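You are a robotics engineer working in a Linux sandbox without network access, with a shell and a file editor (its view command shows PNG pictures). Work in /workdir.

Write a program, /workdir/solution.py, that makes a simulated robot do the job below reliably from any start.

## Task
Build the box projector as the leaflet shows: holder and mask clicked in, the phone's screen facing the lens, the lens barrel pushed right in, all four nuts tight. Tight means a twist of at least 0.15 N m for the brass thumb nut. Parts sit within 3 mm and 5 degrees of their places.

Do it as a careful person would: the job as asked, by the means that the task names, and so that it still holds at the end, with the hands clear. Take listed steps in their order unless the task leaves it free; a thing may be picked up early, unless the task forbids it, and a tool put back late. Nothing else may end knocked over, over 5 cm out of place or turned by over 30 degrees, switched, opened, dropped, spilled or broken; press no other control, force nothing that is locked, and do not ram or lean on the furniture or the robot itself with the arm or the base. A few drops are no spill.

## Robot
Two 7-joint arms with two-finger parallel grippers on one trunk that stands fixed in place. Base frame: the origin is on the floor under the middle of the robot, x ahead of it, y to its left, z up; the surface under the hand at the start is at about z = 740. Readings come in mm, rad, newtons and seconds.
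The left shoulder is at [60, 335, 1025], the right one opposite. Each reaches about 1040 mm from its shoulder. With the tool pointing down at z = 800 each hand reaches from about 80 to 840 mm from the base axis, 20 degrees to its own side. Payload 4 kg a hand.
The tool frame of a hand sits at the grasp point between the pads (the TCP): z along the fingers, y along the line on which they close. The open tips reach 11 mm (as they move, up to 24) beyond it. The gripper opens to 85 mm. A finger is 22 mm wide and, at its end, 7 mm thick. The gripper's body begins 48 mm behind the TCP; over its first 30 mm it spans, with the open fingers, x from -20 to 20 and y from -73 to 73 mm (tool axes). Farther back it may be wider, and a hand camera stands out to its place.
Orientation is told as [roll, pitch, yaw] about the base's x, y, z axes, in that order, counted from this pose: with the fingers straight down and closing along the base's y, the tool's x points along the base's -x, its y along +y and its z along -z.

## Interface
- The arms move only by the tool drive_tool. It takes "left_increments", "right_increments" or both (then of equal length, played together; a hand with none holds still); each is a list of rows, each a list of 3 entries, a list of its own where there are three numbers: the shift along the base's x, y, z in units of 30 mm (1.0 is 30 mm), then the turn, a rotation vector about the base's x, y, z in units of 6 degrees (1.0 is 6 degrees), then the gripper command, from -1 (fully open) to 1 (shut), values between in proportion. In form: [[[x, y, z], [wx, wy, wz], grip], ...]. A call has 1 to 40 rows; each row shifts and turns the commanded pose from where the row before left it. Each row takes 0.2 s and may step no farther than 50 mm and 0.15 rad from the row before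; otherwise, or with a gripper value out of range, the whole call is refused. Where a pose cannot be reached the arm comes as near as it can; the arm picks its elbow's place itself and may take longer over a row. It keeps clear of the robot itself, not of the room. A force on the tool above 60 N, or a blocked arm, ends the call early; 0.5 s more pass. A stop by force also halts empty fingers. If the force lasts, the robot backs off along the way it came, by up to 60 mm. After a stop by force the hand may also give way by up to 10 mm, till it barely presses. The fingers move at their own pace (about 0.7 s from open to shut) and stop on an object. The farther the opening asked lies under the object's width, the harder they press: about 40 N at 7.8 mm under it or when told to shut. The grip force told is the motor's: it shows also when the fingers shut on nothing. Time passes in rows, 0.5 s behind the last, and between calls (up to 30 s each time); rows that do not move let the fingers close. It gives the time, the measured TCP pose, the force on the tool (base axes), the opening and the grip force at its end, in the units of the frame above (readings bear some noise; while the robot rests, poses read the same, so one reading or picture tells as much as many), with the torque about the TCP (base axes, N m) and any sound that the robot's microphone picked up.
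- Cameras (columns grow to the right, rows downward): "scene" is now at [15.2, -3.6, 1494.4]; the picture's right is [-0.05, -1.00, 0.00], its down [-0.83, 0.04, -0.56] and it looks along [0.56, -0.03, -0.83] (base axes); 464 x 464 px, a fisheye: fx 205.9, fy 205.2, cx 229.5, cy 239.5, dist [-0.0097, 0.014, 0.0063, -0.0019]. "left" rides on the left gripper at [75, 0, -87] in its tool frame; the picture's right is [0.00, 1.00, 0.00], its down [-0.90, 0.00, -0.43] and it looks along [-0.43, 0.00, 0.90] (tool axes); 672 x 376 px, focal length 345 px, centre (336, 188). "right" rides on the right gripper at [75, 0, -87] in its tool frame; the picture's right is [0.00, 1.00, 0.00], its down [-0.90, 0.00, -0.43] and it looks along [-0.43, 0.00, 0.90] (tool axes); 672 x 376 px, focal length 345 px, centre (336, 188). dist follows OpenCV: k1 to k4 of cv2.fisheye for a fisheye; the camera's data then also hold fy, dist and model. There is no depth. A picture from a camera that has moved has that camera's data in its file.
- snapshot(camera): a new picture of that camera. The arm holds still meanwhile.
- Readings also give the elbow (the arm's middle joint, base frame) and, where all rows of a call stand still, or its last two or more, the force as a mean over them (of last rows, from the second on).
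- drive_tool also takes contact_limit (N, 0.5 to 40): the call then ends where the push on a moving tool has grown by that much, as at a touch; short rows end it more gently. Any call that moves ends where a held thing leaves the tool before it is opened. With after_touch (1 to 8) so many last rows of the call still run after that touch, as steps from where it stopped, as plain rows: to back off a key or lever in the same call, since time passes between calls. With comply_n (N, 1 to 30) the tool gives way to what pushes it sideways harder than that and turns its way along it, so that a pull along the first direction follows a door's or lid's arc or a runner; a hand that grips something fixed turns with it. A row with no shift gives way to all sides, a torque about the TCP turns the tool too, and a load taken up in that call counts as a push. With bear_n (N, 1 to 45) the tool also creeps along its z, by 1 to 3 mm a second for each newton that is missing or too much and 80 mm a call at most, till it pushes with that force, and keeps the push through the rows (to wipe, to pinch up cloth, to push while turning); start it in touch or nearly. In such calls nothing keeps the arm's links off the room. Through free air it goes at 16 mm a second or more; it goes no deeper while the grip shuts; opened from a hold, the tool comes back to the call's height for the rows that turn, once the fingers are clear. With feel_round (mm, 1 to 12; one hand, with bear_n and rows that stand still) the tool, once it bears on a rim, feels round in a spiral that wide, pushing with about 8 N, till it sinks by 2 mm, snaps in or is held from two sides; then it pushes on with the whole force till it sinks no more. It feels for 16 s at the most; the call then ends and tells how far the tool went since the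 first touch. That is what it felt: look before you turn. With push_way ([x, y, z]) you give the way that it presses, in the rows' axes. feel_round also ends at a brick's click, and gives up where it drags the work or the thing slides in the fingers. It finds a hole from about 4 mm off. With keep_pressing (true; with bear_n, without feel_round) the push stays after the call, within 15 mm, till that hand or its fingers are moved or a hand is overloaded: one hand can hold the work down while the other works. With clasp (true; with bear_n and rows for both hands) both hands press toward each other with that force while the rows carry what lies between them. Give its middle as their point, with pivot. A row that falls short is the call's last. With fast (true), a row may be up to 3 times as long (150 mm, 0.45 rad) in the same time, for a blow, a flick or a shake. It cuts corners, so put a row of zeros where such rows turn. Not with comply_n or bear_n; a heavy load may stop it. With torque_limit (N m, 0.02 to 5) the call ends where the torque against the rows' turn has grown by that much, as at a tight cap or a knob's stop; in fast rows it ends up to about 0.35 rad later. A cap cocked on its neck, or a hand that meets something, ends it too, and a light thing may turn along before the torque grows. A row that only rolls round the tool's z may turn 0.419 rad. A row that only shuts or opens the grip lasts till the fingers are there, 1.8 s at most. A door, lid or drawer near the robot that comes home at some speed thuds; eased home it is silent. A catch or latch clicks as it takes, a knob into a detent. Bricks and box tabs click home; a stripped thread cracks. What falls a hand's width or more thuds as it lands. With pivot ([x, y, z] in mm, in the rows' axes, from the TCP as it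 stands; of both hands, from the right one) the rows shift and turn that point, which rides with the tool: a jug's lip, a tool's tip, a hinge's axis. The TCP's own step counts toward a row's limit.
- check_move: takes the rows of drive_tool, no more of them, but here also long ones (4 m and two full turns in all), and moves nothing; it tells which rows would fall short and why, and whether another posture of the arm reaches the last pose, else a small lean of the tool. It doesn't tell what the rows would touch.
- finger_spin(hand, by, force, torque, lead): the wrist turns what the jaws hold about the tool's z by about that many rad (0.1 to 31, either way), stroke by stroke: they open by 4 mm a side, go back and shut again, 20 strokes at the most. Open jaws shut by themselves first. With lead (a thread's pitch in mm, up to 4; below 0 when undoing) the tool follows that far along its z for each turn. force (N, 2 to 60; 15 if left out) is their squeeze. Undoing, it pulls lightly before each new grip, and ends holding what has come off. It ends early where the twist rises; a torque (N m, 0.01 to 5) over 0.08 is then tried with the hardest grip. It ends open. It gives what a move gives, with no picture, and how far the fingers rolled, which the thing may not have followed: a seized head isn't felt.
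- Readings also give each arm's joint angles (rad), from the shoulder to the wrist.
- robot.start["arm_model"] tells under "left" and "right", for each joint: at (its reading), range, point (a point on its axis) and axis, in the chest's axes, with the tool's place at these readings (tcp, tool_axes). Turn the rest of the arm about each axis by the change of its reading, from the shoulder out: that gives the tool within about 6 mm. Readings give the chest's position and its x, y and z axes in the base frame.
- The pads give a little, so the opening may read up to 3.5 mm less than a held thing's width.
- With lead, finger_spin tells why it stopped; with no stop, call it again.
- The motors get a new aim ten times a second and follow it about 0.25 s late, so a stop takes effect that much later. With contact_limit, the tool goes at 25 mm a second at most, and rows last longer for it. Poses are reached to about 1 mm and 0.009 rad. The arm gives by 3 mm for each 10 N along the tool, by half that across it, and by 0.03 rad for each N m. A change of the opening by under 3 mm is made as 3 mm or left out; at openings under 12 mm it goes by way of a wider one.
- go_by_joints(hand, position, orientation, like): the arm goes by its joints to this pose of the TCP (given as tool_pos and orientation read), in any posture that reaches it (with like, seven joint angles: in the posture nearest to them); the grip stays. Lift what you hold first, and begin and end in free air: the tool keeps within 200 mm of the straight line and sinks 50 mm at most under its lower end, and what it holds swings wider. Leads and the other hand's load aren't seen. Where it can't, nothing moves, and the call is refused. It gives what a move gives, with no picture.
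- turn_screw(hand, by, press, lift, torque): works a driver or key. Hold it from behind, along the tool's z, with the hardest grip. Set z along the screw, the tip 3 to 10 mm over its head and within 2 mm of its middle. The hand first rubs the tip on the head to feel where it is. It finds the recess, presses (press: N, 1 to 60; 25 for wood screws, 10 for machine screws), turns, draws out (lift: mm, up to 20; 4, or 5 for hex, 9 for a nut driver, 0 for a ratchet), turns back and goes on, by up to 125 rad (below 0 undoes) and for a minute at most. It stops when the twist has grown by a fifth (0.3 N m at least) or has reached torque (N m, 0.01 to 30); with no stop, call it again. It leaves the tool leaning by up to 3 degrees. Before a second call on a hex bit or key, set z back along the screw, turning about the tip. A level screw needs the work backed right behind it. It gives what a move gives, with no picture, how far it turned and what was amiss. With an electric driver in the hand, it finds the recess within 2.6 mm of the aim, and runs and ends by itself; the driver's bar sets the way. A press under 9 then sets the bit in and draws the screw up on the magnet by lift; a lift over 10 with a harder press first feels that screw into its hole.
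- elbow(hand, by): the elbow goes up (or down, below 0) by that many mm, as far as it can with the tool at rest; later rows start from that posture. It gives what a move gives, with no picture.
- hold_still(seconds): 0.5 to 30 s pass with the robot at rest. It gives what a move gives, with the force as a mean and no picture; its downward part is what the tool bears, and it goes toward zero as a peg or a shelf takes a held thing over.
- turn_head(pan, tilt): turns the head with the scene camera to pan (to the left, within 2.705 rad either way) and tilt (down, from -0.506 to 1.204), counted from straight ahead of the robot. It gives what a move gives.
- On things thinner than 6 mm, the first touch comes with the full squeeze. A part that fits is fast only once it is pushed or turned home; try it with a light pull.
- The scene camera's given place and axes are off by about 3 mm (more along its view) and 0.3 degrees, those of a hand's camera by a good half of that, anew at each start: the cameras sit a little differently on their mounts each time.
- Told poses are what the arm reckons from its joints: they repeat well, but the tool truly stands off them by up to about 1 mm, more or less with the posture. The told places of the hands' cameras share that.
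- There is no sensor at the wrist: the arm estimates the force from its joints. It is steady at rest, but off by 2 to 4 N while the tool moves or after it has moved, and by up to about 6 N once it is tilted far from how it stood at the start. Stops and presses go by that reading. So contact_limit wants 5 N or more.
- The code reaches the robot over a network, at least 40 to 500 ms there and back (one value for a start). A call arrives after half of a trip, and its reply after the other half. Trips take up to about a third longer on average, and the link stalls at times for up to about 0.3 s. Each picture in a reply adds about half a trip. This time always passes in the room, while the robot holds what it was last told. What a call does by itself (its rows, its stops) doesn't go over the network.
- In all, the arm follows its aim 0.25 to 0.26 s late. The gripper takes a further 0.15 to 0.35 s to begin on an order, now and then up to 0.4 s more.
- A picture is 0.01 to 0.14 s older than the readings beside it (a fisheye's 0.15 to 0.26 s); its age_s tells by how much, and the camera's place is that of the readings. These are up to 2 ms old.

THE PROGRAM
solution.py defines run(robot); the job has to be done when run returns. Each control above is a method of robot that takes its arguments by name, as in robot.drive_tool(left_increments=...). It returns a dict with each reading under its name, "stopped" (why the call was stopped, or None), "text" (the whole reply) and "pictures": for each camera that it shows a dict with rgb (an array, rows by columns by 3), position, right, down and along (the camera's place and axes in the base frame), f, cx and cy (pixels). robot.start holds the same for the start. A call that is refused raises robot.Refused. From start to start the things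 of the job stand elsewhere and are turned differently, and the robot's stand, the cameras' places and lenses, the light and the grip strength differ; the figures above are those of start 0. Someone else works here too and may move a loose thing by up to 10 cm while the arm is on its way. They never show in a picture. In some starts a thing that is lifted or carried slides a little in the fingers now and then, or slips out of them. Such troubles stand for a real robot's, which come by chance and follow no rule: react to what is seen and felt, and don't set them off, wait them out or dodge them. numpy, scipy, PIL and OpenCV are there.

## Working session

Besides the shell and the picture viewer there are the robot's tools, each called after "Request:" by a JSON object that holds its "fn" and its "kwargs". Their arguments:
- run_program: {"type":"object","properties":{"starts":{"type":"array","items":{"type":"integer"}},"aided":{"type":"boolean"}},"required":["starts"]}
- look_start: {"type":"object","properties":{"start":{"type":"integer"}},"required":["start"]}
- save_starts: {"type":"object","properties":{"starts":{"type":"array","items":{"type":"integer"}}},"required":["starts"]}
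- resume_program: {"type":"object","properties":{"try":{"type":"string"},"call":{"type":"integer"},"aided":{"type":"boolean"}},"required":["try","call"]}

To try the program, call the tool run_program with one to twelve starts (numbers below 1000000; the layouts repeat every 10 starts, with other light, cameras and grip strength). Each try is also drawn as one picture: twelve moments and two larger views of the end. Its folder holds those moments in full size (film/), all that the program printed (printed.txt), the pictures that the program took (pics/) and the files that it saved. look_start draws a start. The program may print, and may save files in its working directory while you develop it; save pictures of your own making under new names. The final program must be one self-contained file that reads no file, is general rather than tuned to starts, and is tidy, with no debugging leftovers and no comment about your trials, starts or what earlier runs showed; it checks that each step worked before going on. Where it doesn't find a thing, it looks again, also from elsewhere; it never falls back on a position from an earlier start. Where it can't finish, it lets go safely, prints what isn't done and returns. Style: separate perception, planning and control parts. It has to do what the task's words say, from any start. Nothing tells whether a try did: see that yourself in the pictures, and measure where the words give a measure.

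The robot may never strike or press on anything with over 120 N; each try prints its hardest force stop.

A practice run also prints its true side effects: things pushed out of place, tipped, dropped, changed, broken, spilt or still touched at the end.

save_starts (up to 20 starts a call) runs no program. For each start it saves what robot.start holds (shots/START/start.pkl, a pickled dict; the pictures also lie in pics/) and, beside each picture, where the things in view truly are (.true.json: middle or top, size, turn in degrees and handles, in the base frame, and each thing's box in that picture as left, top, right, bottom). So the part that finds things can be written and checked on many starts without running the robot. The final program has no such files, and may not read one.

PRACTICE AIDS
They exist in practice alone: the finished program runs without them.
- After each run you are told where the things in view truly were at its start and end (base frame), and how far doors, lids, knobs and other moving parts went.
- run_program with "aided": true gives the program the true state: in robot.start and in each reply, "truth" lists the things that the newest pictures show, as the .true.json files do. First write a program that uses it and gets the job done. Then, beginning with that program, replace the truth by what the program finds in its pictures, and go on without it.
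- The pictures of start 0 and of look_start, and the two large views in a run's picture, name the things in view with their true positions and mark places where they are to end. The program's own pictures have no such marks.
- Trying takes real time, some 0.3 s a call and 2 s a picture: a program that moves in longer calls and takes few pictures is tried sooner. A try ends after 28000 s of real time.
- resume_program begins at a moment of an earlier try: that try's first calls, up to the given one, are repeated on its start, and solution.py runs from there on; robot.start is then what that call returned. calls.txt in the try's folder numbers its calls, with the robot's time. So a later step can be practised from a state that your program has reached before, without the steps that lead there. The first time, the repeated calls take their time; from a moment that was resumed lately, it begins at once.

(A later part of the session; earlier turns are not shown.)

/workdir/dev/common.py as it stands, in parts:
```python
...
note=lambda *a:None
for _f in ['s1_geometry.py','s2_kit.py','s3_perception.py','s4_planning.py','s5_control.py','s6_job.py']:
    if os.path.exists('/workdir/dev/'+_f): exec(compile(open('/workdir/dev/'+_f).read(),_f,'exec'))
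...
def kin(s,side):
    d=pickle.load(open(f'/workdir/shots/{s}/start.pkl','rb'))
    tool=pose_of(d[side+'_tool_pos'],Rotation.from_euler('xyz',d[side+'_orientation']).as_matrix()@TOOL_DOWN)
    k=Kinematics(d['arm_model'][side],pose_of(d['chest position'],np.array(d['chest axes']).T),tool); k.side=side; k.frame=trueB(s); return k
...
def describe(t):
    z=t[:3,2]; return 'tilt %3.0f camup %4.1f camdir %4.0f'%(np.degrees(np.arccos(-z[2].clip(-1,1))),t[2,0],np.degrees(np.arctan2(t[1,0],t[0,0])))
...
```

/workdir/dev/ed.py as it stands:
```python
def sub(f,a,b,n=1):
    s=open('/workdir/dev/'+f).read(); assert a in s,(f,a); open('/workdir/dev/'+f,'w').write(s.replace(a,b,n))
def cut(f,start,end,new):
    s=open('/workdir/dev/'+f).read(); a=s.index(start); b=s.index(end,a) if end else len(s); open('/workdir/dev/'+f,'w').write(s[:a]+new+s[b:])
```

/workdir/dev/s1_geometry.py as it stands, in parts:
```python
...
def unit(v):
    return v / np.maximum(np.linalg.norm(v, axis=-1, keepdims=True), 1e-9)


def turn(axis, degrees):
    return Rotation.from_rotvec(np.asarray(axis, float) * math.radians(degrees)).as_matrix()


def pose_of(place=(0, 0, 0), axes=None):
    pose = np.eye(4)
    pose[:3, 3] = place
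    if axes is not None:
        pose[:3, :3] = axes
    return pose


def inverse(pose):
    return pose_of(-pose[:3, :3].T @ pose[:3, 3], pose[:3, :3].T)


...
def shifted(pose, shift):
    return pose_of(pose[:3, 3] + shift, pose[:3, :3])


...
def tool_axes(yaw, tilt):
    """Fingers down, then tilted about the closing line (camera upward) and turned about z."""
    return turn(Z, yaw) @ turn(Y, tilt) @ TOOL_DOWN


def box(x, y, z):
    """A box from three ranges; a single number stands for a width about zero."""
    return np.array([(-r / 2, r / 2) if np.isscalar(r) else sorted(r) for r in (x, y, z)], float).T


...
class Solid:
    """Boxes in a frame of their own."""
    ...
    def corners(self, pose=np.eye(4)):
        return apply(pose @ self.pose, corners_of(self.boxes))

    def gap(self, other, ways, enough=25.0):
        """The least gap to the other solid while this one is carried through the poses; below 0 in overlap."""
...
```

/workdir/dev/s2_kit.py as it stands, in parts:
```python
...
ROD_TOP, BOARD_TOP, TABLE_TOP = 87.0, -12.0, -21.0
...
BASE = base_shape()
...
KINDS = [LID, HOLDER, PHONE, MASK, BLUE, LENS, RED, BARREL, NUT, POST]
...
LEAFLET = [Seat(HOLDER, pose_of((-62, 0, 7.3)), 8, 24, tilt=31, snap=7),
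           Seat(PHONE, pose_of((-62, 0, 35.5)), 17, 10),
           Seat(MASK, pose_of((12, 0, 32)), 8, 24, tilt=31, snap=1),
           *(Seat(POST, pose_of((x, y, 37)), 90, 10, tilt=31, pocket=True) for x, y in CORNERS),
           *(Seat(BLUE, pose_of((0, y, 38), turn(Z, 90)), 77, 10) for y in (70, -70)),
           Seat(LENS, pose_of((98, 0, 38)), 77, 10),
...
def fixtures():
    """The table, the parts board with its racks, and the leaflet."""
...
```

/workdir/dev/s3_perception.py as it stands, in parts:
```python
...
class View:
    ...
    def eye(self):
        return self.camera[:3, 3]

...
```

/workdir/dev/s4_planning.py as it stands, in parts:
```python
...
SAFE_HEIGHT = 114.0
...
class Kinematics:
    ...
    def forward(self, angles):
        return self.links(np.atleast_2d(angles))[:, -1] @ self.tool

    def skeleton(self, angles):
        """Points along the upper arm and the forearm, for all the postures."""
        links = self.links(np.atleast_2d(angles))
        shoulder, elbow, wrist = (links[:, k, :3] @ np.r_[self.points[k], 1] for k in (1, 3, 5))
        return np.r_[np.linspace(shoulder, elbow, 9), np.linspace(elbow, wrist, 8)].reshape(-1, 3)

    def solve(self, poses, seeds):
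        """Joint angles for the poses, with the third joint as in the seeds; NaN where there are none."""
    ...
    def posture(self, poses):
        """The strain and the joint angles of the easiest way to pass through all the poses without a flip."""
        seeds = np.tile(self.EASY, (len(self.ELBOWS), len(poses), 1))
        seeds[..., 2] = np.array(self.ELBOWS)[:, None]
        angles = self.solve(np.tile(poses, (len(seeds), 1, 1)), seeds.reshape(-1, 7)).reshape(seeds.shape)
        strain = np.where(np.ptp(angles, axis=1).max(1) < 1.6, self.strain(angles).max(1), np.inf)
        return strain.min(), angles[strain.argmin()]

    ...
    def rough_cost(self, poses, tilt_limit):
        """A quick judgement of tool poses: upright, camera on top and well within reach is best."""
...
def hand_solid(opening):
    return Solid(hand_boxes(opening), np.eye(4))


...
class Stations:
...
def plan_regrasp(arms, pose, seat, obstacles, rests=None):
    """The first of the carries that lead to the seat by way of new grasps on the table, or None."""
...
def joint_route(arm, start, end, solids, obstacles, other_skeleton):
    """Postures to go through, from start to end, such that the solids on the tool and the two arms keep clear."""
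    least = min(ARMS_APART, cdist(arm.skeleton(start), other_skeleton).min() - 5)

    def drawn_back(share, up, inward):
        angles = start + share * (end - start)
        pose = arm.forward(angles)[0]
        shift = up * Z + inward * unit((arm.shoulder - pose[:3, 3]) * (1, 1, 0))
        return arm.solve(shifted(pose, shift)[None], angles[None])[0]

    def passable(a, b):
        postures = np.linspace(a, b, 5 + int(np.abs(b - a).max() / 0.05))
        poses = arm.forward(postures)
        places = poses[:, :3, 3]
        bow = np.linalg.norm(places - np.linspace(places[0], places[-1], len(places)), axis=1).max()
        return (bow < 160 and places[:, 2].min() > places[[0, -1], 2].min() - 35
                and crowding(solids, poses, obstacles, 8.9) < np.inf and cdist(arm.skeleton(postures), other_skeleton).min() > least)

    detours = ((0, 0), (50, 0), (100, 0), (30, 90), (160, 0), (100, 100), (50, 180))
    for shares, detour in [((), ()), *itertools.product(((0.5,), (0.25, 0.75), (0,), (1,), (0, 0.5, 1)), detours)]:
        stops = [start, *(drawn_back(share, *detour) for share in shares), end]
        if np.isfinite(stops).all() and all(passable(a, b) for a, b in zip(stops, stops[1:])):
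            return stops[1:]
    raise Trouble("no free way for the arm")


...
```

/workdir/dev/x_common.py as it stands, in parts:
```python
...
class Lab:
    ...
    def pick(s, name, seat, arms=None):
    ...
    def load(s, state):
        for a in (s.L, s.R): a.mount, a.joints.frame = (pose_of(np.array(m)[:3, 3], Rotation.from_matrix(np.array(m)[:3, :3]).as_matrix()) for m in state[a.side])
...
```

```bash
cd /workdir/dev; grep -n "def dev_choose" -A16 devlog.py; ./lg 020 204 | grep -v '] \. ' | tail -70 | cut -c1-260; ls /workdir/runs/020_start204 2>/dev/null | head -30 || ls /workdir
```

```text
32:def dev_choose(w, seat):
33-    DEV["c"] = DEV.get("c", 0) + 1
34-    pickle.dump(dict(seat=LEAFLET.index(seat), parts=[(p.kind.name, p.pose, p.seated) for p in w.parts], frames=[a.joints.frame for a in w.arms],
35-                     shunned=[a.joints.shunned for a in w.arms]), open("c%03d.pkl" % DEV["c"], "wb"))
36-    note("  . choose c%03d" % DEV["c"])
37-DEV = {"n": 0, "calls": 0, "truth": None, "t0": time.time(), "clock": 0}
38-def note(*a):
39-    print("[%d %.0f %.0f %.0f]" % (DEV["calls"], DEV["clock"], time.time() - DEV["t0"], time.process_time()), *a, file=LOG, flush=True)
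40-def log_call(name, arguments, reply):
41-    DEV["calls"] += 1
42-    DEV["clock"] = reply.get("clock", DEV["clock"])
43-    if reply.get("truth"): DEV["truth"] = reply["truth"]
44-    extra = [l for l in reply["text"].split("\n") if not l.startswith(("left_", "right_", "chest", "head", "clock", "left joints", "right joints"))]
45-    side = arguments.get("hand") or arguments.get("camera") or ("left" if "left_increments" in arguments else "right")
46-    if name not in ("snapshot", "hold_still"):
47-        opts = {k: v for k, v in arguments.items() if k not in ("left_increments", "right_increments", "hand", "position", "orientation", "like", "push_way")}
48-        if name == "go_by_joints": opts = "dq %.2f" % np.abs(np.array(arguments["like"]) - reply[side + "_joint angles"]).max()
[675 1604 3346 256] anchor left [0. 0. 0. 0. 0. 0.] q 0.00 0
[675 1604 3346 256] anchor right [-0.31 0.27 -0. 0. -0. 0.06] q 1.00 64
[675 1604 3346 256] spun True [-0.3 -0.05 -0.06 -0.4 -0.49 0.] q 0.79 tool [-98. 69.8 110.94] 
[680 1619 3368 256] anchor left [0. 0. 0. 0. 0. 0.] q 0.00 0
[680 1619 3368 257] anchor right [-0.02 0.03 -0.02 0. 0. -0.01] q 1.00 65
[680 1619 3369 257] spun True [-0.32 -0.09 -0.02 -0.16 -0.28 0.] q 0.80 tool [-98. 69.8 110.94] 
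[684 1623 3372 257] anchor left [0. 0. 0. 0. 0. 0.] q 0.00 0
[684 1623 3372 257] anchor right [-0.01 -0.01 0.01 0. -0. 0.] q 1.00 65
[684 1623 3372 257] HOME nut [-0.23 -0.13 -0.03 -0.19 0.12 0.] q 0.87 162 
[684 1623 3373 258] CARRY nut left [-213.03 -35.13 -4.99] -> [98. -70. 88.] cost 3.5 24.5 
[690 1639 3381 258] approach nut [-0.51 0.25 -0.9 -0.09 0.24 -0.] q 0.88 81 
[693 1643 3384 258] approach nut [-0.76 0.15 -1.62 -0.29 0.38 0.11] q 0.86 162 
[698 1653 3396 259] watch [4.05 -202.75 190.61] -105.0
[705 1665 3415 259] anchor left [-0.18 0.47 0.17 0. -0. 0.] q 1.00 38
[705 1665 3415 259] anchor right [0.32 -0.23 0.17 -0. 0.01 -0.12] q 1.00 66
[705 1665 3416 259] sight nut slid [0.47 0. 1.66 0.04 0.41 0.] off [1.44 -0.29 33.71 0.25 0.2 0.12] q 0.70 90 
[709 1669 3425 259] anchor left [-0.37 -0.16 -0.15 0. 0. 0.17] q 1.00 39
[709 1669 3425 259] anchor right [-0.07 0.04 -0.05 0. 0. -0.] q 1.00 65
[709 1669 3425 260] sight nut slid [0.08 0.08 0.03 0.02 0.06 -0.] off [-0. -0.14 11.29 -0.23 0.26 0.] q 0.68 87 
[711 1672 3436 260] slide to -1.5999999999999996 at [0.2 -0.34 5.49 -0.23 0.26 0.] F [2.8, -0.8, 0.9]
[714 1674 3445 260] anchor left [0.38 -0.2 0.4 -0. -0. -0.14] q 1.00 43
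[714 1674 3445 260] anchor right [0.12 -0.08 0.01 0. 0. -0.01] q 1.00 65
[714 1674 3445 261] sight nut slid [-0.12 -0.06 -0.03 0.06 0.95 -0.] off [-0.13 -0.03 5.06 -0.19 1.21 0.14] q 0.73 88 
[718 1739 3608 261] anchor left [-0.49 -0.19 -0.18 0. 0. -0.11] q 1.00 31
[718 1739 3608 261] anchor right [-0.37 -0.11 0.04 -0. 0.01 -0.12] q 1.00 65
[718 1739 3608 261] spun False [0.03 0.02 2.68 -0.33 0.76 0.14] q 0.88 tool [97.8 -69.9 113.82] 
[723 1814 3807 261] anchor left [0.2 -0.06 0.01 -0. 0. -0.09] q 1.00 30
[723 1814 3807 261] anchor right [0.17 -0.23 0.09 -0. 0. -0.05] q 1.00 66
[723 1814 3807 262] spun False [0.12 0.3 0.18 0.11 0.38 0.] q 0.84 tool [97.7 -69.89 110.7] 
[728 1854 3914 262] anchor left [0.01 -0.08 -0.02 0. 0. 0.02] q 1.00 44
[728 1854 3914 262] anchor right [-0.02 0.1 -0.05 0. 0. -0.01] q 1.00 65
[728 1854 3914 262] spun True [0.02 0.29 -0.19 -0.31 0.08 0.] q 0.72 tool [97.36 -69.64 110.52] 
[733 1869 3956 262] anchor left [-0.09 0.06 0.26 0.01 -0. -0.03] q 1.00 54
[733 1869 3956 262] anchor right [-0.01 -0.02 -0.02 -0. 0. -0.01] q 1.00 65
[733 1869 3956 262] spun True [0.01 0.15 -0.12 0.1 -0.05 0.] q 0.80 tool [98.09 -69.84 111.27] 
[737 1873 3963 262] anchor left [0.16 0.19 -0.2 0.01 0. -0.] q 0.96 68
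[737 1873 3963 262] anchor right [0.03 -0.01 0.03 -0. 0. 0.] q 1.00 65
[737 1873 3964 263] HOME nut [-0.16 -0.02 -0.29 -0.13 -0.04 0.] q 0.89 163 
[737 1873 4009 307] CARRY nut right [-205.95 -108.71 -5.89] -> [0. -158.79 -9.12] cost 14.9 24.5 
[744 1926 4062 308] approach nut [1.19 -0.66 0.47 0.53 -0.14 -34.83] q 0.50 108 
[744 1926 4062 308] TROUBLE the nut lies otherwise than it seemed
[746 1930 4106 347] CARRY nut right [-204.76 -109.37 -5.42] -> [0. -158.79 -9.12] cost 23.8 24.5 
[751 1969 4142 347] approach nut [-1.02 0.82 -0.87 -0.35 0.06 36.69] q 0.49 107 
[751 1969 4142 347] TROUBLE the nut lies otherwise than it seemed
[753 1973 4191 392] CARRY nut right [-205.78 -108.55 -6.29] -> [0. -158.79 -9.12] cost 16.7 24.5 
[758 2012 4229 392] approach nut [0.87 -0.99 0.58 0.41 -0.07 -38.79] q 0.48 108 
[758 2012 4229 392] TROUBLE the nut lies otherwise than it seemed
[760 2017 4279 437] CARRY nut right [-204.91 -109.54 -5.72] -> [0. -158.79 -9.12] cost 30.8 24.5 
[765 2056 4314 437] approach nut [-0.6 1.18 -0.95 -0.18 0.07 27.41] q 0.60 108 
[765 2056 4314 437] TROUBLE the nut lies otherwise than it seemed
[767 2060 4359 478] CARRY nut right [-205.5 -108.36 -6.66] -> [0. -158.79 -9.12] cost 15.4 24.5 
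[772 2098 4395 478] approach nut [-0.44 -0.02 0.06 0.16 -0.07 6.14] q 0.57 108 
[775 2103 4401 478] approach nut [-0.55 -0.12 -0.07 0.16 -0.08 8.54] q 0.46 215 
[775 2103 4401 478] TROUBLE the nut lies otherwise than it seemed
[777 2108 4440 514] CARRY nut right [-206.06 -108.47 -6.73] -> [0. -158.79 -9.12] cost 17.4 24.5 
[782 2145 4482 514] approach nut [0.53 -0.01 -0.03 0.18 -0.02 0.15] q 0.57 108 
[785 2149 4488 515] approach nut [0.37 0.09 -0.15 0.13 -0.02 1.22] q 0.47 215 
[794 2176 4544 521] CARRY nut right [0.89 -158.19 -9.12] -> [0. -157.3 -14.] cost 22.7 24.5 
[796 2185 4554 521] TROUBLE no free way for the arm
[797 2187 4561 527] CARRY nut right [0.89 -158.19 -9.12] -> [0. -157.3 -14.] cost 28.7 24.5 
[798 2194 4567 527] TROUBLE no free way for the arm
[799 2196 4574 533] CARRY nut right [0.89 -158.19 -9.12] -> [0. -157.3 -14.] cost 34.7 24.5 
[800 2202 4581 533] TROUBLE no free way for the arm
[801 2204 4588 539] CARRY nut right [0.89 -158.19 -9.12] -> [0. -157.3 -14.] cost 40.7 24.5 
[802 2210 4595 539] TROUBLE no free way for the arm
[803 2212 4605 546] CARRY nut right [0.89 -158.19 -9.12] -> [0. -157.3 -14.] cost 46.7 24.5 
[804 2220 4610 546] TROUBLE no free way for the arm
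[805 2222 4617 552] CARRY nut right [0.89 -158.19 -9.12] -> [0. -157.3 -14.] cost 52.7 24.5 
[806 2228 4622 552] TROUBLE no free way for the arm
[810 2238 4633 552] END real 4633.43176651001
c001.pkl
c002.pkl
c003.pkl
c004.pkl
c005.pkl
c006.pkl
c007.pkl
c008.pkl
c009.pkl
c010.pkl
c011.pkl
c012.pkl
c013.pkl
c014.pkl
c015.pkl
c016.pkl
c017.pkl
c018.pkl
c019.pkl
c020.pkl
c021.pkl
c022.pkl
c023.pkl
c024.pkl
c025.pkl
c026.pkl
c027.pkl
c028.pkl
c029.pkl
calls.txt
```

```bash
cd /workdir/dev; cat s2_kit.py | sed -n 1,283p
```

```text
# ======================================================================================
# The kit: its parts, and their places in the frame of the base plate
# (origin in the middle of its top, x along the arrow, z up)
# ======================================================================================

class Shape:
    """Boxes for bulk, patches of colour, and edges to look for: point, direction, brighter side (0: either)."""

    def __init__(self, boxes, paint, edges=None, drums=()):
        self.boxes = np.array(boxes)
        self.corners = corners_of(boxes)
        self.paint = paint
        self.edges = edges if edges is not None else lit(sharp_edges(boxes))
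        self.drums = drums

    def edges_from(self, eye):
        """The fixed edges and the flanks of the drums (axis, diameter, middle, length) as the eye sees them."""
        edges = [self.edges]
        for axis, diameter, middle, length in self.drums:
            line = np.eye(3)[axis]
            toward = (eye - middle) * (1 - line)
            cos = diameter / 2 / max(np.linalg.norm(toward), 1e-6)
            steps = np.linspace(-0.4, 0.4, max(5, int(length / 2.5)))[:, None] * length * line
            for side in (-1, 1) if cos < 0.9 else ():
                out = cos * unit(toward) + side * math.sqrt(1 - cos ** 2) * np.cross(line, unit(toward))
                edges.append(np.c_[middle + diameter / 2 * out + steps, np.tile([*line, 0], (len(steps), 1))])
        return np.vstack(edges)


def lit(edges, inside=0):
    return np.c_[edges, np.full(len(edges), inside)]


def around(centre, width):
    return centre - width / 2, centre + width / 2


SIGNS = list(itertools.product((-1, 1), repeat=2))
RODS = [(98.0 * a, 70.0 * b) for a, b in SIGNS]
ROD_TOP, BOARD_TOP, TABLE_TOP = 87.0, -12.0, -21.0
ARROW = [(40, -4), (62, -4), (62, -11), (78, 0), (62, 11), (62, 4), (40, 4)]
TABLE = box(1200, (-365, 600), (TABLE_TOP - 100, TABLE_TOP))
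BOARD = box(900, (-100, 200), (TABLE_TOP, BOARD_TOP))
HALF_TURNS = [np.eye(3), turn(X, 180), turn(Y, 180), turn(Z, 180)]
END_FOR_END = [np.eye(3), turn(Z, 180)]


def base_shape():
    holes = [rectangle(around(x, 20.8), around(y, 20.8), 0) for x, y in RODS]
    holes += [rectangle(around(-62, 12), around(y, 12), 0, 2) for y in (-36, 36)]
    holes += [rectangle(around(12, 5.3), 56, 0), outline([(x, y, 0) for x, y in ARROW])]
    rods = [box(around(x, 6), around(y, 6), (0, ROD_TOP)) for x, y in RODS]
    edges = np.vstack([lit(rectangle(228, 172, 0, 4), 1), lit(np.vstack(holes), -1)])
    return Shape([box(228, 172, (BOARD_TOP, 0)), *rods], {"red": faces([box((42, 70), 6, (-1, 0))])}, edges)


def holder_shape():
    boxes = [box(26, 96, (-7.5, -1.5))]
    for side in (-1, 1):
        boxes += [box((side * 7.1, side * 13), 96, (-1.5, 15.5)), box(11.6, around(36 * side, 11.6), (-15.5, -7.5))]
    return Shape(boxes, {"teal": faces(boxes)})


def mask_shape():
    boxes = [box(5, 120, (-32, -18)), box(5, 120, (28, 40)), box(5, 55.6, (-40, -32))]
    boxes += [box(5, (side * 41, side * 60), (-18, 28)) for side in (-1, 1)]
    return Shape(boxes, {"grey": faces(boxes)})


def post_shape():
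    corners = [box((a * 3.8, a * 10), (b * 3.8, b * 10), 80) for a, b in SIGNS]
    edges = sharp_edges([*corners, box(11, 11, 80)], 2.0)
    flared = (np.abs(edges[:, 2]) < 39) & (np.abs(edges[:, :2]).min(1) < 9)
    bore = [rectangle(6.8, 6.8, z, 2.0) for z in (-40, 40)]
    return Shape([box(20, 20, 80)], {"brown": faces([box(20, 20, 80)])}, lit(np.vstack([edges[~flared], *bore])))


def rounded(length, height, radius, x):
    """The outline of a plate across x with round corners."""
    arc = [(math.cos(a), math.sin(a)) for a in np.radians([0, 45, 90])]
    return outline([(x, a * (length / 2 - radius * (1 - c)), b * (height / 2 - radius * (1 - s)))
                    for a, b in ((1, 1), (-1, 1), (-1, -1), (1, -1)) for c, s in arc[::a * b]], 3.0)


def plate_faces(width, length, height):
    patches = faces([box(width, length - 8, height - 8)])
    return patches[patches[:, 3] != 0]


def plate_shape(width, length, height, radius, paint, boxes=(), edges=()):
    cuts = [(0, 2 * radius), (0.6 * radius, 0.6 * radius), (2 * radius, 0)]
    return Shape([box(width, length - dy, height - dz) for dy, dz in cuts] + list(boxes), paint,
                 np.vstack([*(lit(rounded(length, height, radius, x)) for x in around(0, width)), *edges]),
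                 [(0, 2 * radius, (0, a * (length / 2 - radius), b * (height / 2 - radius)), width) for a, b in SIGNS])


def panel_shape(length, colour, boxes=(), edges=()):
    return plate_shape(4, length, 76, 3, {colour: plate_faces(4, length, 76)}, boxes, edges)


def lens_panel_shape():
    rims = [lit(circle((x, 0, 0), 61, 0)) for x in (-7, 7)]
    return panel_shape(128, "red", [b[:, ::-1] for b in disc_boxes(61, 14)], rims)


def phone_shape():
    sides, rim = plate_faces(8, 124, 58), faces([box(8, 124, 58)])
    paint = {"dark": sides[sides[:, 3] > 0], "pale": np.vstack([sides[sides[:, 3] < 0], rim[rim[:, 3] == 0]])}
    return plate_shape(8, 124, 58, 7, paint, edges=[lit(rounded(119.6, 53.6, 5, 4), -1)])


def barrel_shape():
    boxes = [b[:, ::-1] for b in disc_boxes(50, (-24, 10)) + disc_boxes(57, (10, 24))]
    rims = [circle((x, 0, 0), diameter, 0) for x, diameter in ((-24, 50), (10, 57), (24, 57), (24, 42))]
    ring = circle((0, 0, 0), 50, 0)[::3, :3]
    tube = np.vstack([np.c_[ring + x * X, ring / 25] for x in np.linspace(-20, 6, 5)])
    front = np.c_[ring + 24 * X, np.tile(X, (len(ring), 1))]
    return Shape(boxes, {"black": tube, "grey": front}, lit(np.vstack(rims)), [(0, 50, (-7, 0, 0), 34), (0, 57, (17, 0, 0), 14)])


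def lid_shape():
    rim = rectangle(224, 168, -8, 4)
    rim = rim[(np.abs(rim[:, 0]) < 106) | (np.abs(rim[:, 1]) < 78)]
    holes = [circle((x, y, -8), 7.5) for x, y in RODS]
    handle = box(60, 18, (-8, 12))
    return Shape([box(224, 168, (-12, -8)), handle], {"red": faces([handle])},
                 np.vstack([lit(rim, 1), lit(np.vstack(holes), -1), lit(sharp_edges([handle], 3.0))]))


def nut_shape():
    rims = [circle((0, 0, z), diameter) for z, diameter in ((7, 24.3), (-3.4, 24.3), (-7, 17.5), (7, 6.0), (-7, 6.0))]
    boxes = disc_boxes(24.6, (-4, 7)) + disc_boxes(16, 14)
    return Shape(boxes, {"brass": faces(boxes)}, lit(np.vstack(rims)), [(2, 24.6, (0, 0, 1.5), 11)])


@dataclass
class Grip:
    """The jaws close along an axis of the part, on a point; the tips reach one of the bites beyond it.
    edgewise: they take a plate by its thin edges."""
    axis: int
    width: float
    point: tuple
    bites: tuple
    cost: float = 0.0
    edgewise: bool = False


@dataclass(eq=False)
class Kind:
    """A sort of part. rests: how it may be set down between two grasps, the most useful way first."""
    name: str
    shape: Shape
    symmetries: list
    grips: list
    count: int = 1
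    racks: list = field(default_factory=list)
    rests: list = field(default_factory=list)

    def alike(self, pose):
        """The poses that are as good as this one."""
        return np.array([pose @ pose_of(axes=symmetry) for symmetry in self.symmetries])

    def nearest_alike(self, pose, reference):
        alike = self.alike(pose)
        return alike[(alike[:, :3, :3] * reference[:3, :3]).sum((1, 2)).argmax()]

    def racked(self, pose):
        return any(apart(pose, rack)[0] < 6 and abs(pose[:3, 0] @ rack[:3, 0]) > 0.995 for rack in self.racks)


def plate_grips(width, height, bite, offsets):
    return [Grip(0, width, (0, side * y, height), (bite,), (y / 25) ** 2) for y in offsets for side in (-1, 1)[:1 + (y > 0)]]


def edge_grips(width, bite, offsets, height=0):
    """For a plate that has fallen over."""
    return [Grip(2, width, (0, side * y, height), (bite + 5, bite), 8 + y / 25, True) for y in offsets for side in (-1, 1)[:1 + (y > 0)]]


def in_rack(x, y, z, yaw=-90):
    return pose_of((x, y, z), turn(Z, yaw))


def spins(axis, step, flips=(np.eye(3),)):
    return [turn(axis, angle) @ flip for flip in flips for angle in range(0, 360, step)]


BASE = base_shape()
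HOLDER = Kind("holder", holder_shape(), END_FOR_END,
              plate_grips(26, 8, 7, (0, 14, 28)) + [Grip(2, 23, (0, y, 4), (8, 5), 1) for y in (0, -12, 12)],
              rests=[np.eye(3), turn(X, 90)])
PHONE = Kind("phone", phone_shape(), HALF_TURNS[:2], plate_grips(8, 18, 9, (0, 15, 30, 45)) + edge_grips(58, 1.5, (0, 20, 38)),
             racks=[in_rack(105, 155, 17)])
MASK = Kind("mask", mask_shape(), END_FOR_END,
            plate_grips(5, 34, 9, (0, 15, 48)) + plate_grips(5, -26, 9, (0, 48)) + edge_grips(72, 0.2, (45,), 4) + edge_grips(80, 0.2, (0,)),
            racks=[in_rack(365, -68, 29)])
POST = Kind("post", post_shape(), spins(Z, 90, HALF_TURNS[:2]),
            [Grip(0, 20, (0, 0, z), bites, cost) for z, bites, cost in ((27, (10,), 0), (20, (7, 5), 0.5), (5, (7, 5), 1))],
            4, rests=[np.eye(3)])
BLUE = Kind("blue panel", panel_shape(184, "blue"), HALF_TURNS, plate_grips(4, 27, 10, (0, 20, 40, 80)) + edge_grips(76, -0.3, (0, 25, 50, 75)),
            2, [in_rack(335, 132, 26), in_rack(335, 176, 26)])
RED = Kind("plain red panel", panel_shape(128, "red"), HALF_TURNS, plate_grips(4, 27, 10, (0, 15, 52)) + edge_grips(76, -0.3, (0, 25, 48)),
           racks=[in_rack(365, 86, 26)])
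LENS = Kind("lens panel", lens_panel_shape(), HALF_TURNS, plate_grips(14, 27, 10, (0,)) + plate_grips(4, 27, 10, (50,)) + edge_grips(76, 0.5, (0, 25, 48)),
            racks=[in_rack(365, 15, 26)])
BARREL = Kind("lens barrel", barrel_shape(), spins(X, 30), [Grip(1, 57, (25, 0, 0), (7,)), Grip(1, 57, (17, 0, 0), (7,), 4), Grip(1, 50, (-12, 0, 0), (7,), 6)],
              racks=[in_rack(225, -49, 21)])
LID = Kind("lid", lid_shape(), END_FOR_END, [Grip(1, 18, (0, 0, 5), (7,))], rests=[np.eye(3)])
NUT = Kind("nut", nut_shape(), spins(Z, 15), [Grip(1, 24.5, (0, 0, 1), (4.5,)), Grip(1, 24.5, (0, 0, 1), (1,), 2)],
           4, rests=[np.eye(3), turn(X, 90)])
KINDS = [LID, HOLDER, PHONE, MASK, BLUE, LENS, RED, BARREL, NUT, POST]


@dataclass(eq=False)
class Seat:
    """A place for a part. It goes in against `way` over the last `depth` mm, and is pushed home with `force`.
    The last `snap` mm end in a click, the last `thread` mm are screwed, a `pocket` has to be felt for.
    tilt: how far the tool may lean meanwhile."""
    kind: Kind
    pose: np.ndarray
    depth: float = 0.0
    force: float = 0.0
    way: np.ndarray = field(default_factory=Z.copy)
    tilt: float = 80.0
    snap: float = 0.0
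    thread: float = 0.0
    pocket: bool = False

    def height_of(self, pose):
        """How far a part is from home along the way in; infinite if it is off that way."""
        offset = (pose - self.pose)[:3, 3]
        return offset @ self.way if np.linalg.norm(np.cross(offset, self.way)) < 6 and offset @ self.way > -5 else np.inf

    def holds(self, pose):
        """Whether a part is on its way in, the right way round."""
        return self.height_of(pose) < self.depth + self.thread / 2 and apart(self.kind.nearest_alike(self.pose, pose), pose)[1] < 12


CORNERS = [(98, 70), (-98, 70), (98, -70), (-98, -70)]
LEAFLET = [Seat(HOLDER, pose_of((-62, 0, 7.3)), 8, 24, tilt=31, snap=7),
           Seat(PHONE, pose_of((-62, 0, 35.5)), 17, 10),
           Seat(MASK, pose_of((12, 0, 32)), 8, 24, tilt=31, snap=1),
           *(Seat(POST, pose_of((x, y, 37)), 90, 10, tilt=31, pocket=True) for x, y in CORNERS),
           *(Seat(BLUE, pose_of((0, y, 38), turn(Z, 90)), 77, 10) for y in (70, -70)),
           Seat(LENS, pose_of((98, 0, 38)), 77, 10),
           Seat(RED, pose_of((-98, 0, 38)), 77, 10),
           Seat(BARREL, pose_of((95, 0, 38)), 34, 7, X),
           Seat(LID, pose_of((0, 0, 89)), 10, 10, tilt=31),
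           *(Seat(NUT, pose_of((x, y, 88)), 6, 6, tilt=1, thread=5) for x, y in CORNERS)]


def seat_holding(kind, pose):
    return next((seat for seat in LEAFLET if seat.kind is kind and seat.holds(pose)), None)


def freeing_steps(kind, pose):
    """The first moves that could take a part away from where it is, the best first."""
    seat = seat_holding(kind, pose)
    if seat is not None:
        return [(seat.depth + 14 - seat.height_of(pose)) * seat.way]
    return [24 * Z] + [24 * Z + 12 * side for side in (X, -X, Y, -Y) if not kind.racked(pose)]


def fixtures():
    """The table, the parts board with its racks, and the leaflet."""
    racks = [box((-123, -27), around(150, 26), (BOARD_TOP, -3.5)), box(around(365, 100), around(-68, 22), (BOARD_TOP, -3.5)),
             box(around(105, 136), around(155, 25), (BOARD_TOP, 7)), box(around(225, 44), around(-47, 42), (BOARD_TOP, 2))]
    racks += [box(around(-244 - 56 * k, 32), around(-60, 32), (BOARD_TOP, -4)) for k in range(4)]
    for x, y, half in ((335, 132, 87), (335, 176, 87), (365, 86, 59), (365, 15, 59)):
        racks += [box(around(x + side * half, 21), around(y, 21), (BOARD_TOP, 4)) for side in (-1, 1)]
    racks += [box((a * 90, a * 122), (b * 62, b * 94), (BOARD_TOP, -4)) for a, b in SIGNS]
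    leaflet = Solid([box(424, (0, 30), (-8, 298))], pose_of((-8, 217, -11), turn(X, -29.5)))
    return [*(Solid(boxes, np.eye(4)) for boxes in ([TABLE], [BOARD], racks)), leaflet]


def floor_at(points):
    """The height of the table, the board or the base plate under the points."""
    def over(corners):
        return ((points[..., :2] > corners[0, :2]) & (points[..., :2] < corners[1, :2])).all(-1)

    return np.where(over(BASE.boxes[0]), 0.0, np.where(over(BOARD), BOARD_TOP, TABLE_TOP))
```

```bash
cd /workdir/dev; ./lg 020 204 | tail -62 | head -36 | cut -c1-250; cat > t_s2.py <<'E'
from common import *
import common
d=pickle.load(open('/workdir/runs/020_start204/c024.pkl','rb'))
R,L=kin(4,'right'),kin(4,'left')
L.frame,R.frame=d['frames']
K={k.name:k for k in KINDS}
parts=[(K[n],p,s) for n,p,s in d['parts']]
nut=[p for k,p,s in parts if not s][0]
print(nut)
obst=[Solid(BASE.boxes,np.eye(4)),*fixtures()]+[Solid(k.shape.boxes,p) for k,p,s in parts if s]
seat=LEAFLET[d['seat']]
c=plan_regrasp([L,R],nut,seat,obst)
print(c.cost,c.arm.side,[t[:3,3] for t in c.pick.empty],describe(c.pick.empty[0]))
q=np.array([0.96,1.0,-0.19,0.79,0.34,1.72,0.46])
t=R.forward(q)[0]; print('start',t[:3,3],describe(t), hand_solid(40).corners(t)[:,2].min())
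st,ang=R.posture(np.array(c.pick.empty[::-1]+c.pick.laden[1:])); print(st,ang[0])
ps=R.forward(np.linspace(q,ang[0],12))
for p in ps: print(p[:3,3],describe(p),hand_solid(c.pick.opening).corners(p)[:,2].min(),[round(hand_solid(c.pick.opening).gap(o,p[None],30),1) for o in obst if hand_solid(c.pick.opening).gap(o,p[None],30)<12])
E
OMP_NUM_THREADS=1 python t_s2.py
```

```text
[765 2056 4314 437] TROUBLE the nut lies otherwise than it seemed
[767 2060 4319 437] . drive r [364.9, 273.6, 904.2] F [-1.8, -1.6, -1.4] T [0.15, -0.39, 0.08] o 48.4 q [1.29 1.09 -0.16 0.65 0.66 1.53 -2.13] 
[767 2060 4319 437] . choose c022
[767 2060 4359 478] CARRY nut right [-205.5 -108.36 -6.66] -> [0. -158.79 -9.12] cost 15.4 24.5 
[768 2091 4386 478] . drive r [364.9, 273.7, 903.7] F [-2.0, -1.2, -1.5] T [0.17, -0.41, -0.06] o 48.4 q [1.29 1.09 -0.16 0.65 0.66 1.53 -2.12] 
[769 2093 4389 478] . go_by r dq 0.02 [398.3, 262.1, 902.1] F [-0.3, -2.9, 0.3] T [0.25, -0.22, 0.17] o 48.4 q [1.05 0.99 -0.62 1.08 1.19 1.33 -1.98] 
[770 2097 4392 478] . drive r {'contact_limit': 10} [398.9, 262.8, 827.1] F [-1.4, -0.5, 1.0] T [-0.06, -0.44, 0.08] o 48.4 q [1.07 1.08 -0.56 1.14 1.23 1.22 -2.09] 
[772 2098 4394 478] . look r v227
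[772 2098 4395 478] approach nut [-0.44 -0.02 0.06 0.16 -0.07 6.14] q 0.57 108 
[773 2101 4398 478] . drive r {'contact_limit': 10} [422.5, 259.1, 792.5] F [-1.4, -1.8, 1.0] T [0.1, -0.3, 0.1] o 48.4 q [1. 1.1 -0.55 1.23 1.32 1.09 -2.07] 
[775 2103 4400 478] . look r v228
[775 2103 4401 478] approach nut [-0.55 -0.12 -0.07 0.16 -0.08 8.54] q 0.46 215 
[775 2103 4401 478] TROUBLE the nut lies otherwise than it seemed
[777 2108 4404 478] . drive r [382.2, 255.8, 902.6] F [0.9, -0.9, -0.6] T [0.08, -0.13, -0.03] o 48.4 q [1.03 0.93 -0.63 1.23 1.21 1.24 -1.98] 
[777 2108 4404 478] . choose c023
[777 2108 4440 514] CARRY nut right [-206.06 -108.47 -6.73] -> [0. -158.79 -9.12] cost 17.4 24.5 
[778 2138 4473 514] . drive r [382.1, 255.9, 902.3] F [0.9, -0.9, -0.6] T [0.11, -0.12, -0.04] o 48.4 q [1.03 0.93 -0.63 1.23 1.21 1.24 -1.98] 
[779 2140 4474 514] . go_by r dq 0.01 [398.2, 255.3, 901.3] F [0.1, -1.8, 1.8] T [0.14, -0.1, 0.08] o 48.4 q [1.01 0.92 -0.59 1.24 1.2 1.18 -1.93] 
[780 2143 4478 514] . drive r {'contact_limit': 10} [398.7, 255.1, 826.0] F [-1.0, -2.2, 1.5] T [0.09, -0.29, 0.2] o 48.4 q [1.03 1.01 -0.52 1.3 1.27 1.07 -2.05] 
[782 2145 4481 514] . look r v229
[782 2145 4482 514] approach nut [0.53 -0.01 -0.03 0.18 -0.02 0.15] q 0.57 108 
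[783 2148 4485 514] . drive r {'contact_limit': 10} [422.8, 258.3, 792.9] F [-1.4, -1.3, 1.8] T [0.14, -0.29, 0.21] o 48.4 q [1.01 1.08 -0.51 1.27 1.32 1.03 -2.06] 
[785 2149 4488 514] . look r v230
[785 2149 4488 515] approach nut [0.37 0.09 -0.15 0.13 -0.02 1.22] q 0.47 215 
[786 2152 4491 515] . drive r {'contact_limit': 8.0} [440.1, 260.4, 769.7] F [-0.7, -2.2, 0.0] T [0.21, -0.2, 0.34] o 48.4 q [0.99 1.12 -0.5 1.24 1.34 0.98 -2.04] 
[787 2153 4496 515] . drive r [439.9, 260.5, 770.2] F [-1.0, -2.4, 0.2] T [0.24, -0.23, 0.34] o 24.4 q [0.99 1.12 -0.5 1.24 1.34 0.98 -2.04] 
[788 2155 4499 515] . drive r {'contact_limit': 20} [440.4, 260.5, 794.9] F [-0.6, -1.5, -0.2] T [0.15, -0.22, 0.18] o 24.4 q [0.98 1.08 -0.51 1.24 1.31 1.01 -2.] 
[789 2157 4503 515] . drive r [440.8, 260.5, 903.2] F [0.9, -3.0, 0.1] T [0.33, 0.02, 0.17] o 24.4 q [0.95 0.94 -0.59 1.17 1.19 1.15 -1.81] 
[790 2164 4518 515] . go_by r dq 0.01 [400.0, 62.5, 905.3] F [0.4, -0.9, -2.6] T [-0.02, 0.1, -0.08] o 24.4 q [0.89 0.87 -0.21 1.06 0.34 1.57 0.46] 
[791 2170 4529 515] . drive r {'contact_limit': 10} [400.2, 63.0, 780.2] F [-2.1, 0.5, -2.6] T [-0.12, -0.27, 0.09] o 24.4 q [0.9 1.03 -0.18 1.16 0.37 1.33 0.39] 
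[792 2173 4534 515] . drive r {'contact_limit': 6} [400.5, 62.6, 767.9] F [-1.9, -0.8, -2.8] T [0.0, -0.1, 0.02] o 24.4 q [0.9 1.05 -0.18 1.16 0.37 1.31 0.38] ['stopped in row 12 (right hand): the force on the tool change']
[793 2174 4536 515] . drive r [400.5, 62.7, 768.0] F [-1.8, -0.7, -2.7] T [-0.01, -0.1, 0.02] o 40.5 q [0.9 1.05 -0.18 1.16 0.37 1.31 0.38] 
[794 2176 4538 515] . drive r [399.7, 89.6, 833.0] F [-2.5, -1.6, -1.6] T [-0.02, -0.27, 0.06] o 40.5 q [0.93 1.01 -0.19 1.01 0.35 1.49 0.41] 
[794 2176 4538 515] . choose c024
[794 2176 4544 521] CARRY nut right [0.89 -158.19 -9.12] -> [0. -157.3 -14.] cost 22.7 24.5 
[795 2184 4552 521] . drive r [399.8, 116.6, 900.8] F [-0.9, 0.1, -1.7] T [-0.08, 0.07, 0.11] o 40.5 q [0.96 1. -0.19 0.79 0.34 1.72 0.46] 
[[  -0.     -0.      1.      0.89]
 [  -0.     -1.     -0.   -158.19]
 [   1.     -0.      0.     -9.12]
 [   0.      0.      0.      1.  ]]
22.733964265408233 right [array([  21.92, -158.3 ,    2.44]), array([  82.54, -158.59,   37.44]), array([  82.54, -158.59,  134.28])] tilt  60 camup  0.9 camdir  180
start [ -57.37 -158.37  142.51] tilt  23 camup -0.4 camdir  180 117.32383307970196
0.9976403468499957 [-0.69  1.34 -1.4   2.19  1.17  0.26  0.34]
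[ -57.37 -158.37  142.51] tilt  23 camup -0.4 camdir  180 118.41334620654338 []
[ -16.65 -122.12   90.25] tilt  22 camup -0.4 camdir  179 65.15969608154401 [np.float64(6.6)]
[ 22.95 -99.58  42.62] tilt  21 camup -0.3 camdir  178 16.453572868589976 [np.float64(-4.0), np.float64(-14.5), np.float64(-9.8), np.float64(5.1), np.float64(-13.5), np.float64(4.1)]
[ 57.25 -89.44   1.45] tilt  18 camup -0.3 camdir  178 -25.715538918867423 [np.float64(-25.7), np.float64(-4.7), np.float64(-13.7), np.float64(-6.3), np.float64(-7.4), np.float64(-45.5), np.float64(6.5), np.float64(-17.8)]
[ 83.07 -89.38 -31.18] tilt  15 camup -0.2 camdir  178 -59.00598761678167 [np.float64(-15.6), np.float64(-38.0), np.float64(-17.8), np.float64(-0.7), np.float64(2.5), np.float64(-40.7), np.float64(-10.7), np.float64(-10.0), np.float64(-45.7), np.float64(-12.5), np.float64(-17.9)]
[ 98.65 -96.39 -52.95] tilt  12 camup -0.1 camdir  178 -80.77682936365832 [np.float64(-33.1), np.float64(-59.8), np.float64(-17.9), np.float64(-18.6), np.float64(-12.1), np.float64(-33.2), np.float64(-28.7), np.float64(-4.2), np.float64(-21.5), np.float64(-15.4), np.float64(-38.5)]
[ 103.92 -107.18  -61.48] tilt  12 camup  0.1 camdir  177 -89.60540301356863 [np.float64(-26.5), np.float64(-68.6), np.float64(-27.4), np.float64(-28.5), np.float64(-3.0), np.float64(-19.9), np.float64(-19.7), np.float64(6.3), np.float64(-11.9), np.float64(-12.6), np.float64(-32.4)]
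[ 100.63 -118.76  -54.64] tilt  18 camup  0.2 camdir  176 -84.1375572522027 [np.float64(-15.4), np.float64(-63.1), np.float64(-23.9), np.float64(-23.7), np.float64(-6.7), np.float64(-9.4), np.float64(11.4), np.float64(-17.3), np.float64(-10.4), np.float64(-19.6)]
[  92.24 -129.13  -31.02] tilt  26 camup  0.4 camdir  175 -60.68327783832746 [np.float64(-13.8), np.float64(-39.7), np.float64(-19.4), np.float64(-14.4), np.float64(4.1), np.float64(-3.3), np.float64(-7.0), np.float64(-1.6), np.float64(-13.4)]
[  83.33 -137.89    9.59] tilt  37 camup  0.6 camdir  175 -18.695956245105833 [np.float64(-4.0), np.float64(2.3), np.float64(9.1), np.float64(7.3), np.float64(0.4), np.float64(5.0), np.float64(-2.2), np.float64(2.7), np.float64(-12.3)]
[  78.75 -146.55   65.8 ] tilt  48 camup  0.7 camdir  175 40.624371542963694 [np.float64(9.2), np.float64(-1.4), np.float64(-0.3), np.float64(3.1)]
[  82.51 -158.57  134.32] tilt  60 camup  0.9 camdir  180 114.03737818218329 []
```

```bash
cd /workdir/dev; grep -n "def along" -A14 s1_geometry.py; grep -n "def hand_boxes" -B16 -A14 s1_geometry.py s2_kit.py | cut -c1-200; grep -n "def tool_axes" -A6 s1_geometry.py
cat > e18.py <<'E'
from ed import *
cut('s4_planning.py','    def drawn_back(share, up, inward):','    def passable(a, b):','''    def drawn_back(share, straight, up, inward):
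        angles = start + share * (end - start)
        pose, first, last = arm.forward(np.array([angles, start, end]))
        place = (first + share * (last - first) if straight else pose)[:3, 3]
        place = place + up * Z + inward * unit((arm.shoulder - place) * (1, 1, 0))
        return arm.solve(pose_of(place, pose[:3, :3])[None], angles[None])[0]

''')
cut('s4_planning.py','    for shares, detour in [((), ()),','        if np.isfinite(stops)','''    bowed = itertools.product([False], ((0.5,), (0.25, 0.75), (0,), (1,), (0, 0.5, 1)), detours)
    for straight, shares, detour in [(False, (), ()), *bowed, *itertools.product([True], (np.arange(1, 4) / 4, np.arange(9) / 8), detours)]:
        stops = [start, *(drawn_back(share, straight, *detour) for share in shares), end]
''')
E
cat > t_s3.py <<'E'
from common import *
import common,time
R,L=kin(4,'right'),kin(4,'left')
rng=np.random.default_rng(1)
hand=hand_solid(50)
def sample():
    while True:
        t=pose_of((rng.uniform(-300,450),rng.uniform(-250,200),0),tool_axes(rng.uniform(0,360),rng.uniform(-75,75))@turn(Z,rng.uniform(0,360)*(rng.random()<.5)))
        t=shifted(t,(SAFE_HEIGHT-hand.corners(t)[:,2].min())*Z)
        if R.rough_cost(t[None],75)[0]<20:
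            s,a=R.posture(t[None])
            if s<10: return a[0]
park=L.posture((inverse(L.frame)@pose_of((380,560,1060),tool_axes(180,0)))[None])[1][0]
obst=[Solid(BASE.boxes,np.eye(4)),*fixtures(),Solid([box(3000,3000,(TABLE_TOP,75))],np.eye(4))]
import collections
cnt=collections.Counter();t0=time.time();bad=[]
for k in range(300):
    a,b=sample(),sample()
    try: cnt[len(joint_route(R,a,b,[hand],obst,L.skeleton(park)))]+=1
    except Trouble: cnt['fail']+=1; bad.append((a,b))
print(sorted(cnt.items(),key=str),time.time()-t0)
for a,b in bad[:8]: print(a,b,[ (R.forward(x)[0][:3,3].round(),describe(R.forward(x)[0])) for x in (a,b)])
E
OMP_NUM_THREADS=1 python t_s3.py | head -3; mkdir -p old/c10; cp s?_*.py old/c10/; python e18.py; OMP_NUM_THREADS=1 python t_s3.py
```

```text
95:def along(poses, step=10.0, angle=5.0):
96-    """Poses along the straight ways from one pose to the next."""
97-    return np.array([poses[0], *(p for a, b in zip(poses, poses[1:]) for p in between(a, b, step, angle))])
98-
99-
100-def tool_axes(yaw, tilt):
101-    """Fingers down, then tilted about the closing line (camera upward) and turned about z."""
102-    return turn(Z, yaw) @ turn(Y, tilt) @ TOOL_DOWN
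103-
104-
105-def box(x, y, z):
106-    """A box from three ranges; a single number stands for a width about zero."""
107-    return np.array([(-r / 2, r / 2) if np.isscalar(r) else sorted(r) for r in (x, y, z)], float).T
108-
109-
s1_geometry.py-245-
s1_geometry.py-246-
s1_geometry.py-247-@functools.cache
s1_geometry.py-248-def finger_boxes(opening):
s1_geometry.py-249-    tip, half = tip_reach(opening), opening / 2
s1_geometry.py-250-    boxes = []
s1_geometry.py-251-    for side in (-1, 1):
s1_geometry.py-252-        for width, inner, outer, rear, front in ((22, 0, 7.5, 39, 0), (27, 1, 14, 48, 26), (27, 3, 22, 54, 33),
s1_geometry.py-253-                                                 (27, 10, 32, 60, 41)):
s1_geometry.py-254-            boxes.append(box(width, (side * (half + inner), side * (half + outer)), (tip - rear, tip - front)))
s1_geometry.py-255-        for share in np.linspace(0, 1, 5):
s1_geometry.py-256-            y, z = 13.2 + share * (half - 5.7), -77.5 + share * (tip + 33)
s1_geometry.py-257-            boxes.append(box(39, (side * (y - 7), side * (y + 7)), (z - 7, z + 7)))
s1_geometry.py-258-    return boxes
s1_geometry.py-259-
s1_geometry.py-260-
s1_geometry.py:261:def hand_boxes(opening):
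s1_geometry.py-262-    knuckles = max(opening / 2 + 31, 62)
s1_geometry.py-263-    return finger_boxes(opening) + [
s1_geometry.py-264-        box(28, 2 * knuckles, (-92, tip_reach(opening) - 58)), box(44, 90, (-80, -62)),
s1_geometry.py-265-        box(76, 60, (-150, -80)), box(60, 86, (-150, -80)), box(92, 70, (-340, -150)), box(70, 92, (-340, -150)),
s1_geometry.py-266-        box((64, 100), 48, (-116, -80)), box((30, 70), 12, (-125, -100)), box((30, 74), 100, (-195, -148))]
100:def tool_axes(yaw, tilt):
101-    """Fingers down, then tilted about the closing line (camera upward) and turned about z."""
102-    return turn(Z, yaw) @ turn(Y, tilt) @ TOOL_DOWN
103-
104-
105-def box(x, y, z):
106-    """A box from three ranges; a single number stands for a width about zero."""
[('fail', 8), (1, 129), (2, 147), (3, 15), (4, 1)] 12.310144186019897
[ 0.64  1.15 -0.6   0.49  0.54  1.58 -2.12] [ 1.48  1.22 -0.2   0.62  1.1   1.63  1.31] [(array([-92.,  -3., 135.]), 'tilt   0 camup -0.0 camdir   21'), (array([-251., -227.,  150.]), 'tilt  54 camup -0.8 camdir  -94')]
[ 1.07  1.03 -0.6   1.7   1.75  1.63 -2.58] [ 1.36  1.18 -0.2   0.68  1.01  1.58 -1.95] [(array([ -91., -147.,  132.]), 'tilt  69 camup  0.9 camdir   89'), (array([-219., -177.,  136.]), 'tilt  49 camup  0.8 camdir   71')]
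[('fail', 5), (1, 129), (2, 147), (3, 15), (4, 4)] 8.011844873428345
[ 0.64  1.15 -0.6   0.49  0.54  1.58 -2.12] [ 1.48  1.22 -0.2   0.62  1.1   1.63  1.31] [(array([-92.,  -3., 135.]), 'tilt   0 camup -0.0 camdir   21'), (array([-251., -227.,  150.]), 'tilt  54 camup -0.8 camdir  -94')]
[ 1.07  1.03 -0.6   1.7   1.75  1.63 -2.58] [ 1.36  1.18 -0.2   0.68  1.01  1.58 -1.95] [(array([ -91., -147.,  132.]), 'tilt  69 camup  0.9 camdir   89'), (array([-219., -177.,  136.]), 'tilt  49 camup  0.8 camdir   71')]
[ 0.46  0.88 -0.2   1.2   0.5   1.65  0.47] [ 1.72  0.94  0.3   1.34  0.96  0.98 -2.89] [(array([248., -60., 137.]), 'tilt  38 camup -0.6 camdir  160'), (array([-229., -240.,  152.]), 'tilt  58 camup  0.6 camdir   32')]
[-0.19  1.16 -1.4   1.63  0.73  0.8   2.29] [ 1.38  1.21 -0.2   0.85  1.36  1.62  0.24] [(array([ -28., -119.,  152.]), 'tilt  40 camup -0.0 camdir  -73'), (array([-204., -142.,  168.]), 'tilt  70 camup -0.6 camdir -177')]
[ 0.28  0.8  -0.6   1.96  2.22  1.1   0.5 ] [1.54 1.34 0.3  0.36 0.73 1.64 1.38] [(array([120.,  97., 172.]), 'tilt  64 camup -0.9 camdir -113'), (array([-259., -190.,  160.]), 'tilt  60 camup -0.9 camdir -108')]
```

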